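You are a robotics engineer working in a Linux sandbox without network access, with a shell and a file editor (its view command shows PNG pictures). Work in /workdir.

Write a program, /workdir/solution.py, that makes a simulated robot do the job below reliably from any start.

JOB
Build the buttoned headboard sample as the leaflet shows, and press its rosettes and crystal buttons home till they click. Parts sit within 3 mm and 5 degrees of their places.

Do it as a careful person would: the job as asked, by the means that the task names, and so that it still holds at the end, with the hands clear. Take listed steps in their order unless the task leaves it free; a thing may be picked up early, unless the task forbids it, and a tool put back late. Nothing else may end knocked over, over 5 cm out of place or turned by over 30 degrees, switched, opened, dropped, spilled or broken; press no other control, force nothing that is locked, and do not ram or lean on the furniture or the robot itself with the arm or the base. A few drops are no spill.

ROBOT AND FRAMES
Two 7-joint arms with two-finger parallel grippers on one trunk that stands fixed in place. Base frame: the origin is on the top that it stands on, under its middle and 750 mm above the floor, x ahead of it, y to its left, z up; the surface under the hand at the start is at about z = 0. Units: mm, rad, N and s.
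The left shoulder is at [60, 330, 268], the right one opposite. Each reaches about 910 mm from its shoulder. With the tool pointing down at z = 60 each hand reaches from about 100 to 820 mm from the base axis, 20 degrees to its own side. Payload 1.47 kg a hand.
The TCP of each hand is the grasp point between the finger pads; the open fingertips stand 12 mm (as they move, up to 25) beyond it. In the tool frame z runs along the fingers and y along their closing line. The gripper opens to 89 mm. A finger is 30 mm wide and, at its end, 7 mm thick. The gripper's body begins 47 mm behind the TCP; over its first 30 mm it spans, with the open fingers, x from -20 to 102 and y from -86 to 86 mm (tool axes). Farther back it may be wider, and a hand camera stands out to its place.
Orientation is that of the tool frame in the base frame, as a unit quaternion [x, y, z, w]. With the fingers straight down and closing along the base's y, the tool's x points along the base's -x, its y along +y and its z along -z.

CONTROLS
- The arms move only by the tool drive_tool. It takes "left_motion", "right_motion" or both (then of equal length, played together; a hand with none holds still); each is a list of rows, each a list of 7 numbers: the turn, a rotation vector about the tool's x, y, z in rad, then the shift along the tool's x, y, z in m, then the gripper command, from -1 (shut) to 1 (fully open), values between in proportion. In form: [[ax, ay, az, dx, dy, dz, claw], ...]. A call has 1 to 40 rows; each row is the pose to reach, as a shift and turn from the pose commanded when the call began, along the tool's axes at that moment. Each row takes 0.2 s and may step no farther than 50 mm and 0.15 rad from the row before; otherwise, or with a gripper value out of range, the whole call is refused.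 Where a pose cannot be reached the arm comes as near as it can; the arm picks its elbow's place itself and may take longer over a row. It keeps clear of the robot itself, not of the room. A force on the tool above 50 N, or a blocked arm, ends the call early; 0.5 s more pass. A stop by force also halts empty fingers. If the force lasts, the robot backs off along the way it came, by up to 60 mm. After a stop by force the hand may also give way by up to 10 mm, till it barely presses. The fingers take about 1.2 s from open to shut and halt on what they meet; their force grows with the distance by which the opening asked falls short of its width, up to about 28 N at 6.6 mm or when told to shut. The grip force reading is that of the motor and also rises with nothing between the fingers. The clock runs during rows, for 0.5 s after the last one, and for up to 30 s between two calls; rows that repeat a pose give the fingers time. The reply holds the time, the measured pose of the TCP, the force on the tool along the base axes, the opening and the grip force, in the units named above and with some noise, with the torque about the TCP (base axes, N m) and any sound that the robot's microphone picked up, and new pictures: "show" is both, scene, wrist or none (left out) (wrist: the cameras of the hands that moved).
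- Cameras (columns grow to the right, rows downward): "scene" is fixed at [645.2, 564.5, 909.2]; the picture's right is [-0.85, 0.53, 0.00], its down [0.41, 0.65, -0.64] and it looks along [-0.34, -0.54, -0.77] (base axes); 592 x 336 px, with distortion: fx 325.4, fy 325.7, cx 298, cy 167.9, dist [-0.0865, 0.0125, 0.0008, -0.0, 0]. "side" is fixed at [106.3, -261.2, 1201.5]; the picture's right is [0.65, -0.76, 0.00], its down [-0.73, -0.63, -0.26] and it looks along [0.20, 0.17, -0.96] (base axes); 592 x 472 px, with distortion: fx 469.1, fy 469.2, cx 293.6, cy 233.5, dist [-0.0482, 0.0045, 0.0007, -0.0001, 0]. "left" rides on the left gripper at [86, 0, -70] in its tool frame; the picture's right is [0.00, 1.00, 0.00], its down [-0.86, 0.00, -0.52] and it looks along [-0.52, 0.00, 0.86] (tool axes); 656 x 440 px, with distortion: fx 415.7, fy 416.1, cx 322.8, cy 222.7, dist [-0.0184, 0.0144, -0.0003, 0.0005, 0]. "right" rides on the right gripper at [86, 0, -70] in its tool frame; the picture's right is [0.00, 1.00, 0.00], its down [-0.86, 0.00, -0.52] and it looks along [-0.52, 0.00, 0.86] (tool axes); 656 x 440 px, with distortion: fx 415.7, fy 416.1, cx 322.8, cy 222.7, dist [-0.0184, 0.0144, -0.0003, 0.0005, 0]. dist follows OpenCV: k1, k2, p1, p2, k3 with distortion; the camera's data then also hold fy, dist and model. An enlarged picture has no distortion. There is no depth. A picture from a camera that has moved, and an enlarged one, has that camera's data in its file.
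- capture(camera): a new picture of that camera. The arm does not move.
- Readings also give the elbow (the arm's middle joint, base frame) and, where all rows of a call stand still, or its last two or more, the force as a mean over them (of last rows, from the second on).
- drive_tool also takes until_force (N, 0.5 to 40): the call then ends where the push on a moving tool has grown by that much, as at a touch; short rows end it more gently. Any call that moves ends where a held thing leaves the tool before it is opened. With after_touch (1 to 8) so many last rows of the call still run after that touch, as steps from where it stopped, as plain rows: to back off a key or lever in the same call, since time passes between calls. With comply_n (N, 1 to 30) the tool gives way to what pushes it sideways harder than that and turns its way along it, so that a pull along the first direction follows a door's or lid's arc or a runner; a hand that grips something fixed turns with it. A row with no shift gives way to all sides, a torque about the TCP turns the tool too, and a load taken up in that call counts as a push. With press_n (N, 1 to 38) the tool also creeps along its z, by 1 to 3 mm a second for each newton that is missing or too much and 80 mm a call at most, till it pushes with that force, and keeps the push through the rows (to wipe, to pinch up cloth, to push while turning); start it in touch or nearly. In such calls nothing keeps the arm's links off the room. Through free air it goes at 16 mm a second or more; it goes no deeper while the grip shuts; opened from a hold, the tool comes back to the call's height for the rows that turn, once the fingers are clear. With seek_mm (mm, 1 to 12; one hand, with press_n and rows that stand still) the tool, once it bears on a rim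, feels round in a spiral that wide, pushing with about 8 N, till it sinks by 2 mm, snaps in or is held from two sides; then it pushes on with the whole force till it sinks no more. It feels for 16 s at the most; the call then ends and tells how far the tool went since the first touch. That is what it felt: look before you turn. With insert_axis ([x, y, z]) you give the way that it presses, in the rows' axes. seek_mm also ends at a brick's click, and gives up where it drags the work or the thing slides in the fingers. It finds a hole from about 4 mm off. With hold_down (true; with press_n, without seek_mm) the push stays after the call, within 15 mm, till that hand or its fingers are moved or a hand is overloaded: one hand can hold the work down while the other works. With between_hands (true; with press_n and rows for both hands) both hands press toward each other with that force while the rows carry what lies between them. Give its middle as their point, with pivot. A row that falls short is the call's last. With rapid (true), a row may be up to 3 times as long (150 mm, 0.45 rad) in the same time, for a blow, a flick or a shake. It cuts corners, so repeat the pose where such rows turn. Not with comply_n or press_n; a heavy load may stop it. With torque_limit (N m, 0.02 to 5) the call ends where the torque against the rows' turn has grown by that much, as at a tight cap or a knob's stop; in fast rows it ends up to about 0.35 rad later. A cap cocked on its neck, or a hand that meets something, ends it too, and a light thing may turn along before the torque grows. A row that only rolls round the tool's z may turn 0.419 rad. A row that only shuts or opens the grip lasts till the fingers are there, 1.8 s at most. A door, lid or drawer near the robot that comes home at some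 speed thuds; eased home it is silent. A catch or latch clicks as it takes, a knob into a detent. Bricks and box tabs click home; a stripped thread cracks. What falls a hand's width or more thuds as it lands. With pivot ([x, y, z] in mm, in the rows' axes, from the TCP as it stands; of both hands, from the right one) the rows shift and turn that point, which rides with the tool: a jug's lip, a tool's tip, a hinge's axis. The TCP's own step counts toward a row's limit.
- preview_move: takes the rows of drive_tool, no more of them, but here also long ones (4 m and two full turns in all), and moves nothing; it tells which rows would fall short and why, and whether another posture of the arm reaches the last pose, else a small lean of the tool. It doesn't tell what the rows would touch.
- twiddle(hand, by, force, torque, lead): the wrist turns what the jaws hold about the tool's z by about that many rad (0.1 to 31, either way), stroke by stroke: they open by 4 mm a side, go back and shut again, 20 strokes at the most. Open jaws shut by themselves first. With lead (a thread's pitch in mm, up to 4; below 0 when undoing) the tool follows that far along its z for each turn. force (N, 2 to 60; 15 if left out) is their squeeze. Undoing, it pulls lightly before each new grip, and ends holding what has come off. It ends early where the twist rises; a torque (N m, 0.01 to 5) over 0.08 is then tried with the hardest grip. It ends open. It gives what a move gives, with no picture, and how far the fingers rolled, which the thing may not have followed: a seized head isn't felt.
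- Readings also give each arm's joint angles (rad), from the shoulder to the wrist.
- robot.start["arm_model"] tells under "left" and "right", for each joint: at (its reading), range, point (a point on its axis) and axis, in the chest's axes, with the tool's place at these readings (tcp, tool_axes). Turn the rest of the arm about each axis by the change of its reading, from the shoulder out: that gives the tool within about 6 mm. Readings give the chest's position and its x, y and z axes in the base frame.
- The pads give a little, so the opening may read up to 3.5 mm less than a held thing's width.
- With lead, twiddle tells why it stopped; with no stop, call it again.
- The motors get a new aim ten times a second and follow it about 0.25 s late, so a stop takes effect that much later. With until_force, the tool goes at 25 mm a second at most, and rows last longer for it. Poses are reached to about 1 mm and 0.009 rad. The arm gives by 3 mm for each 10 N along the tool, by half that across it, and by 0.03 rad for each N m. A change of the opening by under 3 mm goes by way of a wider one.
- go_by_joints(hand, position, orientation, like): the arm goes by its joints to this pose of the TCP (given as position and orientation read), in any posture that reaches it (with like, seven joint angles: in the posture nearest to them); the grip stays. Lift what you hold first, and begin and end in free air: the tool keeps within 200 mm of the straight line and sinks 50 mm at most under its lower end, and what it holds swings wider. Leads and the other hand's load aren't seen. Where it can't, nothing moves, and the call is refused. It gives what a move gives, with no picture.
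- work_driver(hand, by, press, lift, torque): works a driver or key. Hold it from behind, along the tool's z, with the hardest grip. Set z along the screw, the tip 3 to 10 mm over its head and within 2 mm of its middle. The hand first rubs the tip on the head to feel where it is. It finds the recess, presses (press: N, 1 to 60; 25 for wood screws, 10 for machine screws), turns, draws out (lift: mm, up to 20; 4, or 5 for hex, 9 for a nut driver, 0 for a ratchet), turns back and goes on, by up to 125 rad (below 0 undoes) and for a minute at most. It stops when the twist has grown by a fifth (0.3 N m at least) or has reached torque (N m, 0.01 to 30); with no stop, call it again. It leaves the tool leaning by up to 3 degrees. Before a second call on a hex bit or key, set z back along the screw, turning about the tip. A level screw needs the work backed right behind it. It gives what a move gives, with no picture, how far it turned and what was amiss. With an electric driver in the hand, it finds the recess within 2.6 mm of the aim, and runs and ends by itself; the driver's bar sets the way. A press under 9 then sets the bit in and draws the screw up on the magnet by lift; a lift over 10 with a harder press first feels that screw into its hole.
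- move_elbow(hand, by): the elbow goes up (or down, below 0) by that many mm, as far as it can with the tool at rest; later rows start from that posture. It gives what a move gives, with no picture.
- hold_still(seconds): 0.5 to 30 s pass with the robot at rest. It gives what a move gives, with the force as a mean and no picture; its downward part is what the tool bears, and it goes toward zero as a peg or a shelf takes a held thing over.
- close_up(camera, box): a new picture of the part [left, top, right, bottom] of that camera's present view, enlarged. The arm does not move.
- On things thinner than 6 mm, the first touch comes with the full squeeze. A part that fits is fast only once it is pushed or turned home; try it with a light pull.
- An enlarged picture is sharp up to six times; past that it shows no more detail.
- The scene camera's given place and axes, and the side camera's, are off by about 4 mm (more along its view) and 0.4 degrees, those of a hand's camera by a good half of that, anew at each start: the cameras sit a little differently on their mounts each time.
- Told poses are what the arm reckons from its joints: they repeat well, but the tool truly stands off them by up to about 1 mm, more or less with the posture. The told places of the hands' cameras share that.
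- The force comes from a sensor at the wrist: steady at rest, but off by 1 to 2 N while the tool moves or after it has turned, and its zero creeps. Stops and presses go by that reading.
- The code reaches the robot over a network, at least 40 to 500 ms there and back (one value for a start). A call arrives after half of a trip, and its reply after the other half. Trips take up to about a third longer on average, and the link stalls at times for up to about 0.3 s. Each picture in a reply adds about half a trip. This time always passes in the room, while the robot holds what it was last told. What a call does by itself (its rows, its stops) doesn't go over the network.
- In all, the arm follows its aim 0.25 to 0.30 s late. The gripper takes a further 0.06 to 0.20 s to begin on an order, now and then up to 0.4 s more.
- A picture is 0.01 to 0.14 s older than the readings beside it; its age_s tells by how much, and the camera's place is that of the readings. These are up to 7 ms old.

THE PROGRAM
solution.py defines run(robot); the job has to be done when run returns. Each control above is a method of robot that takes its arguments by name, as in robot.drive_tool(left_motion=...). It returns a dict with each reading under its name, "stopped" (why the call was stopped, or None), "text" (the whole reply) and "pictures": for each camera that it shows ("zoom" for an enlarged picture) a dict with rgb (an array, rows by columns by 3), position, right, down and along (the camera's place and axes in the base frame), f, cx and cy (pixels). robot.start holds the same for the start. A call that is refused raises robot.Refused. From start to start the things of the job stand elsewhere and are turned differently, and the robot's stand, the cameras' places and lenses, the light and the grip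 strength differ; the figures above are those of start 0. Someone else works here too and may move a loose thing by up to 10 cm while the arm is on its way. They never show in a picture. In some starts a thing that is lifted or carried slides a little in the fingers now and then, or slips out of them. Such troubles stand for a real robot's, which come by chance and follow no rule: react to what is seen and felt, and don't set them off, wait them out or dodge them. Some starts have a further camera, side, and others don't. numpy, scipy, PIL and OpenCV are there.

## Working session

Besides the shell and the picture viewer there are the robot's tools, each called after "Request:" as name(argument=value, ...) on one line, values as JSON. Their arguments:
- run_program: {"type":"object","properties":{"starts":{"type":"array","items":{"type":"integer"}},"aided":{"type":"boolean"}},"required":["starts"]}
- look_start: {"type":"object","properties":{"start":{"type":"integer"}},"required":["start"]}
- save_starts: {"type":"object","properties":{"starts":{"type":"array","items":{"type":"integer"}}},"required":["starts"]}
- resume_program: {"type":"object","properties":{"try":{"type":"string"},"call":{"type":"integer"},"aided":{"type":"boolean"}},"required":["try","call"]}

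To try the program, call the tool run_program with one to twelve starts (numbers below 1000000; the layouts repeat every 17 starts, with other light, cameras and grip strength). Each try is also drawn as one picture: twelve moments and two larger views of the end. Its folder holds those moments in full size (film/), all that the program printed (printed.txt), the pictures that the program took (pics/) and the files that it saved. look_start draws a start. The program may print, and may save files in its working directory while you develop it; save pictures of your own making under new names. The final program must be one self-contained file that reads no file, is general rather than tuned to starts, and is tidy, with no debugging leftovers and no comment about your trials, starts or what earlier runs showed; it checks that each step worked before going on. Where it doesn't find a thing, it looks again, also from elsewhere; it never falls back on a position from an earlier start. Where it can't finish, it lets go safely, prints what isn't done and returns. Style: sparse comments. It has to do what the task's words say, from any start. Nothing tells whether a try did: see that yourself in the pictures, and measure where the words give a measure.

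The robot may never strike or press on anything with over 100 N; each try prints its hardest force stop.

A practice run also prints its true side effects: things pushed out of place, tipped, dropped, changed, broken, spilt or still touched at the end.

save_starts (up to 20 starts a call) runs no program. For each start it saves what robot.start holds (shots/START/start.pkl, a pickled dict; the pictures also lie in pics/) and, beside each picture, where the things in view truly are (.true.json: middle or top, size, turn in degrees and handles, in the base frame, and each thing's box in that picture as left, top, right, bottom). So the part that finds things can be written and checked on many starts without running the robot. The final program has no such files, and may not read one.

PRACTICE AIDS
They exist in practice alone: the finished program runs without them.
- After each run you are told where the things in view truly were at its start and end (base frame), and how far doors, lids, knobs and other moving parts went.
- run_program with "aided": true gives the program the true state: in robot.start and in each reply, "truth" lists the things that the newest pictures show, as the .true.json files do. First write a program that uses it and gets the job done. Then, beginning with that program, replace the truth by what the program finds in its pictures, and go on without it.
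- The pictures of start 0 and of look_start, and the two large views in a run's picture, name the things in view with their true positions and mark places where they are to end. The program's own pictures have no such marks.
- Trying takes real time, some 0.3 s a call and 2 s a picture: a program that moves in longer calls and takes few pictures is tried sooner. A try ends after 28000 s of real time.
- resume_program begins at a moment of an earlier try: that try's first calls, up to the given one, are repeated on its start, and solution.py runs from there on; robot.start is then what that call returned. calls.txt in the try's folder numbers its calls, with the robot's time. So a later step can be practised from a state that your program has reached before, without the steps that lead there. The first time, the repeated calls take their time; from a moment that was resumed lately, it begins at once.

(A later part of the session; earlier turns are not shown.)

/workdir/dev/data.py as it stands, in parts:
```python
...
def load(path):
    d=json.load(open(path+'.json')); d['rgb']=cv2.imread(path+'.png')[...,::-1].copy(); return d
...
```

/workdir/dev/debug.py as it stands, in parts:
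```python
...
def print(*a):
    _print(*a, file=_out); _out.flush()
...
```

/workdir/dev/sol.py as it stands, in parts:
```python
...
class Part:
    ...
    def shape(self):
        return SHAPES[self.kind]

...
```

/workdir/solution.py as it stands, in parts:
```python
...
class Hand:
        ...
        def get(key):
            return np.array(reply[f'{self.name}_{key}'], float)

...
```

View /workdir/runs/045_start223/film.png

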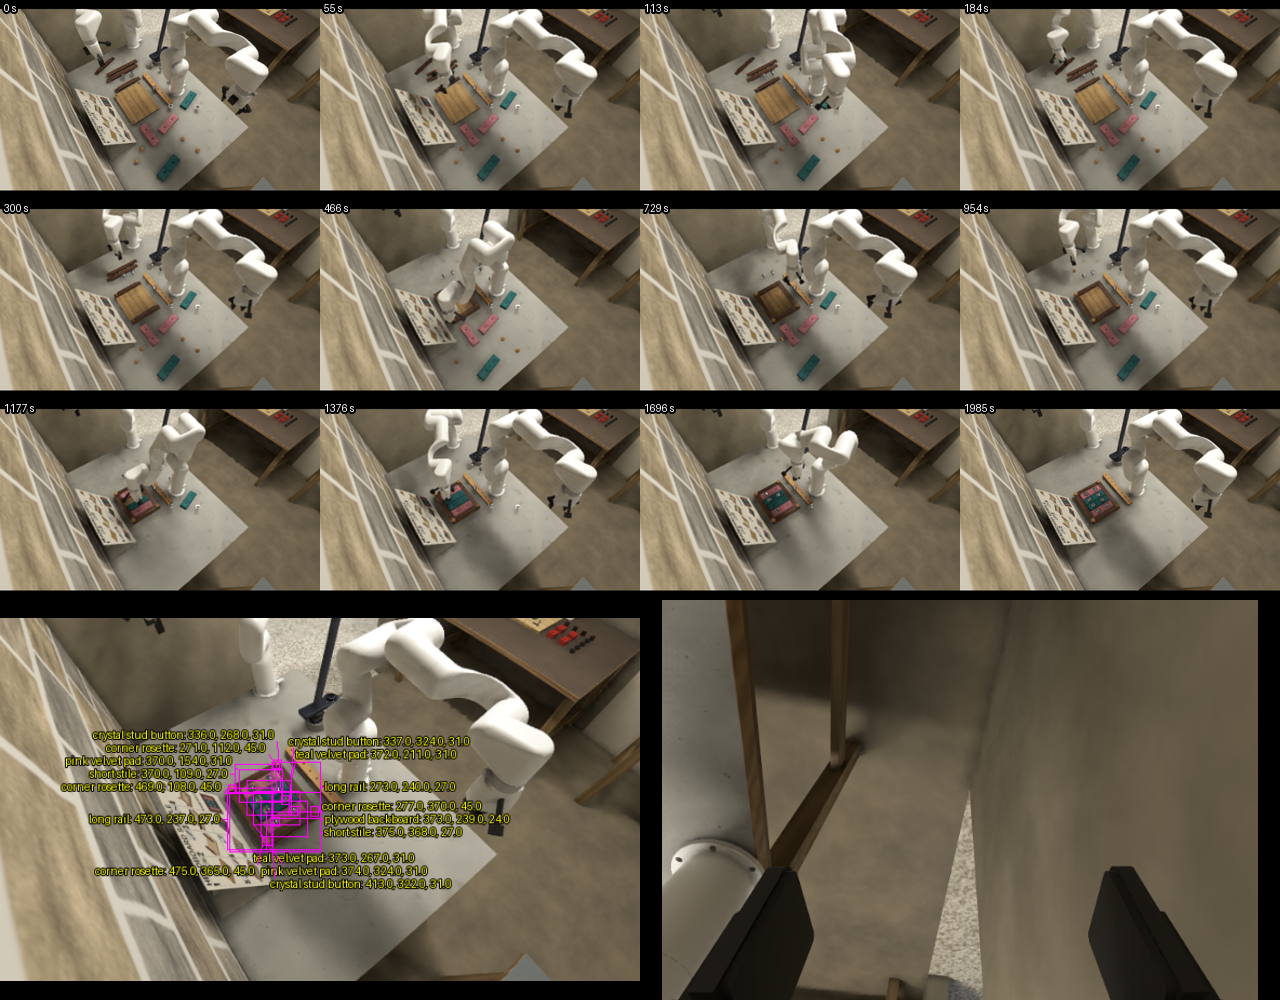

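```bash
cd /workdir; cat > /tmp/m.py <<'EOF'
import glob, json, cv2, numpy as np
B = {211:(450,282),216:(465,-5),217:(449,22),218:(449,-2),219:(403,-45),220:(443,87),221:(479,-83),222:(465,-7),223:(373,239),224:(391,145),225:(454,7),226:(455,3)}
tiles = []
for s in B:
    d = glob.glob(f'runs/04[45]_start{s}')[0]; im = cv2.imread(sorted(glob.glob(d + '/film/*.png'))[-1])
    hsv = cv2.cvtColor(im, cv2.COLOR_BGR2HSV); m = ((hsv[..., 0] > 75) & (hsv[..., 0] < 100) & (hsv[..., 1] > 110) & (hsv[..., 2] > 30)).astype(np.float32)
    y, x = np.unravel_index(cv2.GaussianBlur(m, (0, 0), 9).argmax(), m.shape); r = int(im.shape[1] * 0.085)
    t = cv2.resize(cv2.getRectSubPix(im, (2 * r, 2 * r), (float(x), float(y))), (400, 400), interpolation=cv2.INTER_CUBIC)
    t = np.clip(255 * (t / 255.) ** 0.75, 0, 255).astype(np.uint8); cv2.putText(t, str(s), (5, 22), 0, 0.7, (0, 255, 255), 2); tiles.append(t)
print(im.shape)
cv2.imwrite('dev/ends.png', np.vstack([np.hstack(tiles[i:i + 4]) for i in (0, 4, 8)]))
EOF
python3 /tmp/m.py; ls runs/045_start223/pics | tail -4
```

```text
(400, 640, 3)
944_left.json
944_left.png
951_left.json
951_left.png
```

View /workdir/dev/ends.png

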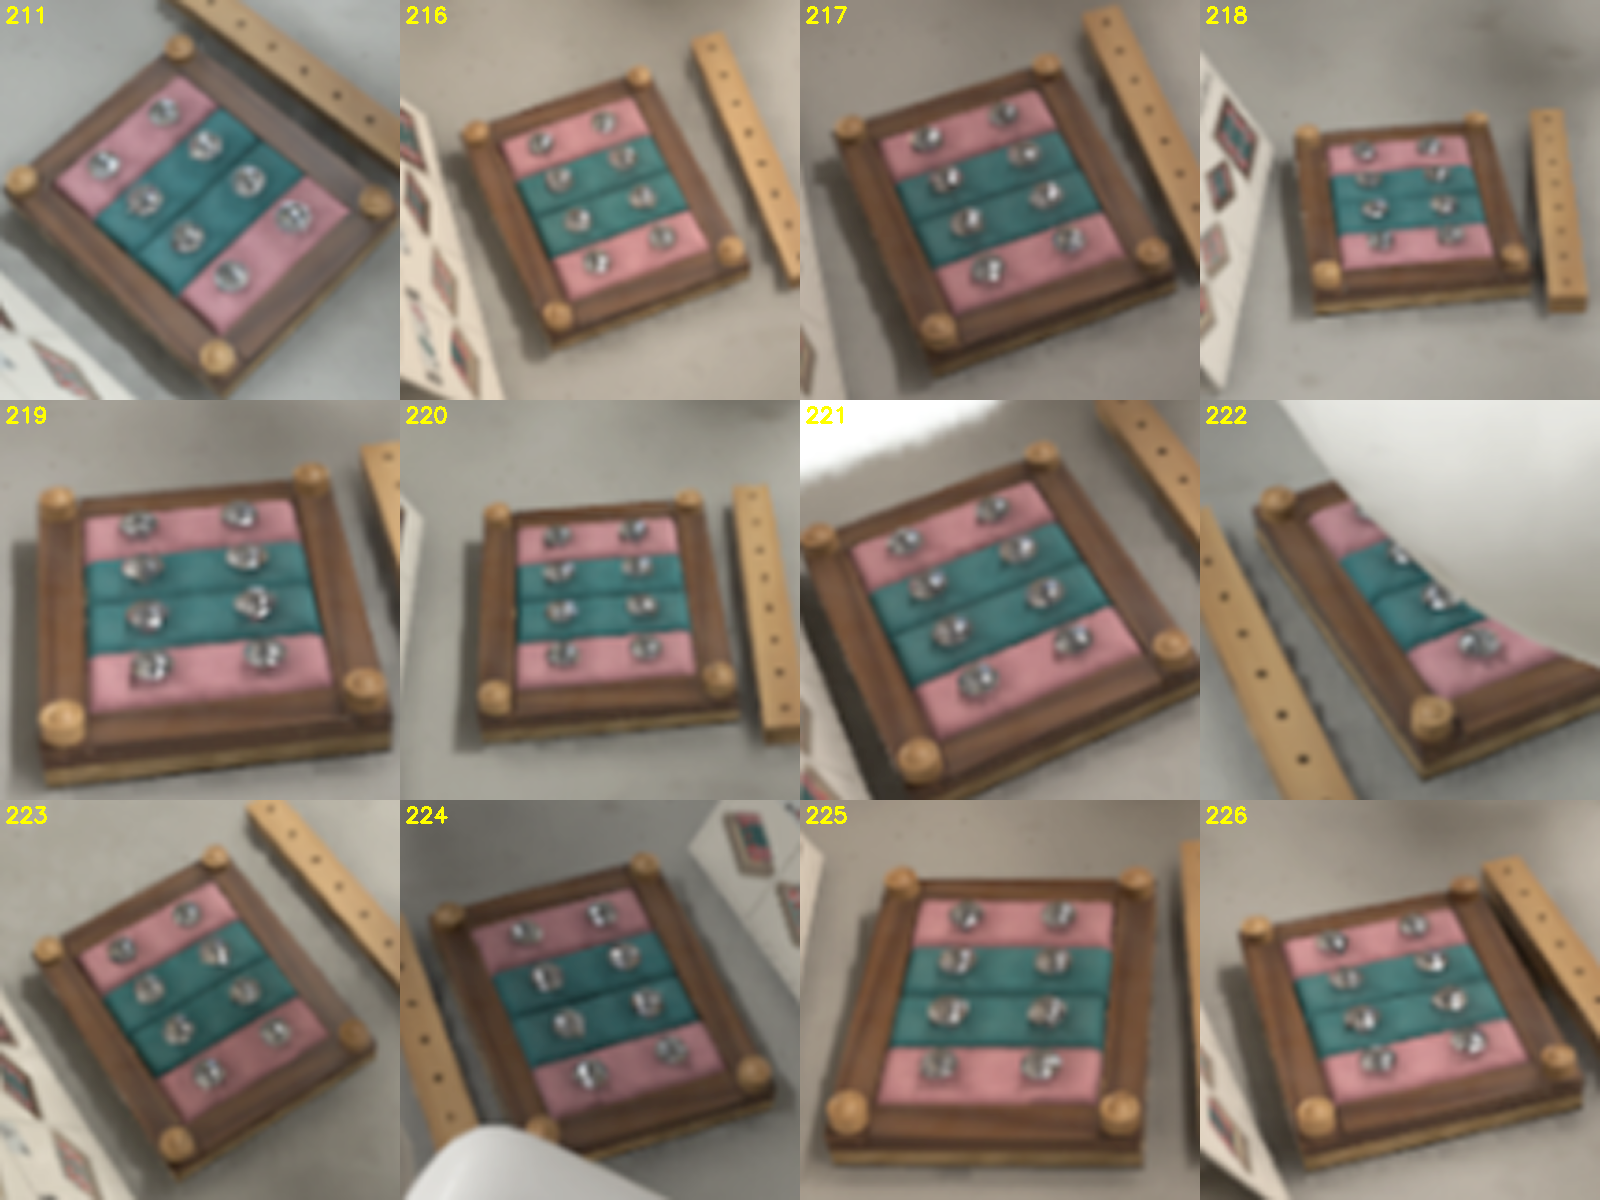

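```bash
cd /workdir; python3 - <<'EOF'
import glob, cv2, numpy as np, os
f = sorted(glob.glob('runs/045_start222/pics/*.png'), key=lambda p: int(os.path.basename(p).split('_')[0]))[-4:]
print(f); t = [cv2.resize(cv2.imread(p), (656, 440)) for p in f]
cv2.imwrite('dev/m.png', np.vstack([np.hstack(t[:2]), np.hstack(t[2:])]))
EOF
tail -12 runs/045_start222/calls.txt; md5sum solution.py runs/045_start222/solution.py runs/044_start216/solution.py; grep -n "open(\|pickle\|truth\|np.load\|imread" solution.py; grep -n "#" solution.py | grep -v -- "-----"; cat runs/04[45]_start*/printed.txt | sort | uniq -c
```

```text
['runs/045_start222/pics/685_right.png', 'runs/045_start222/pics/709_right.png', 'runs/045_start222/pics/712_right.png', 'runs/045_start222/pics/720_right.png']
661 1380.0 s hold_still
662 1386.7 s drive_tool
663 1387.9 s drive_tool
664 1389.6 s drive_tool
665 1390.9 s drive_tool
666 1391.1 s preview_move
667 1392.6 s drive_tool
668 1395.2 s drive_tool
669 1401.6 s drive_tool
670 1402.9 s drive_tool
671 1407.0 s drive_tool
672 1410.4 s go_by_joints
9fa351ccab954c4a3b7e1a8e81bc51ef  solution.py
9fa351ccab954c4a3b7e1a8e81bc51ef  runs/045_start222/solution.py
9fa351ccab954c4a3b7e1a8e81bc51ef  runs/044_start216/solution.py
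246:# Where each part belongs in the board's axes, in the leaflet's order.
320:# The robot keeps balls round a hand (x, y, z, radius) off upright rods in its body (x, y, foot, top, radius).
411:        # Sunlit wood burns out in red, then in green; the blue that it lacks still tells its tint.
971:# Where a fallen part can be held (height along its axis, width), and how it can be laid down (lean, cost).
975:# Ways to push, with shut fingers or with one finger's edge: (opening, turn, the TCP's offset to the side).
977:# How high the fingers must stay at a seat, and how far over it a part begins to go in.
     12 The headboard is built.
     10 button: no free way
      1 button: the arm can't get down to the button
      1 button: the button isn't as it was
      1 pink pad: the pink pad slipped out
      1 rail: the rail isn't home
      2 rosette: the rosette isn't as it was
      1 rosette: the rosette slipped out
      1 stile: the stile slipped out
      1 teal pad: no free way
      1 teal pad: the teal pad slipped out
```

View /workdir/dev/m.png

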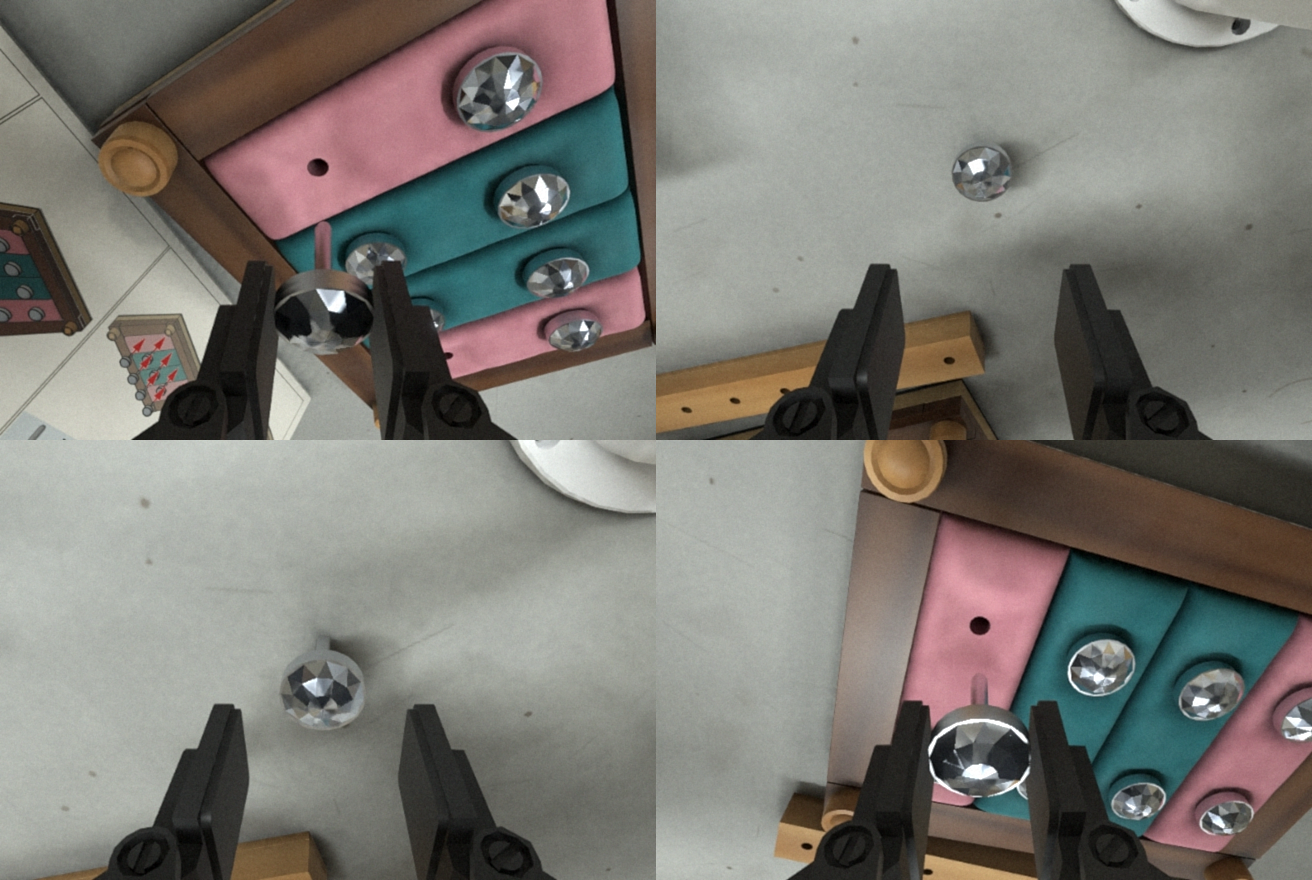

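```bash
cd /workdir; python3 - <<'EOF'
import json, numpy as np
c = json.load(open('runs/045_start222/pics/720_right.json'))
c = c.get('camera', c); p, r, d, a = (np.array(c[k], float) for k in ('position', 'right', 'down', 'along'))
ray = a + r * (979 - 656 - c['cx']) / c['f'] + d * (625 - 440 - c['cy']) / c['f']
print('last hole at', (p + ray * (37.3 - p[2]) / ray[2]).round(1))
EOF
md5sum solution.py
```

```text
last hole at [498.   82.2  37.3]
9fa351ccab954c4a3b7e1a8e81bc51ef  solution.py
```

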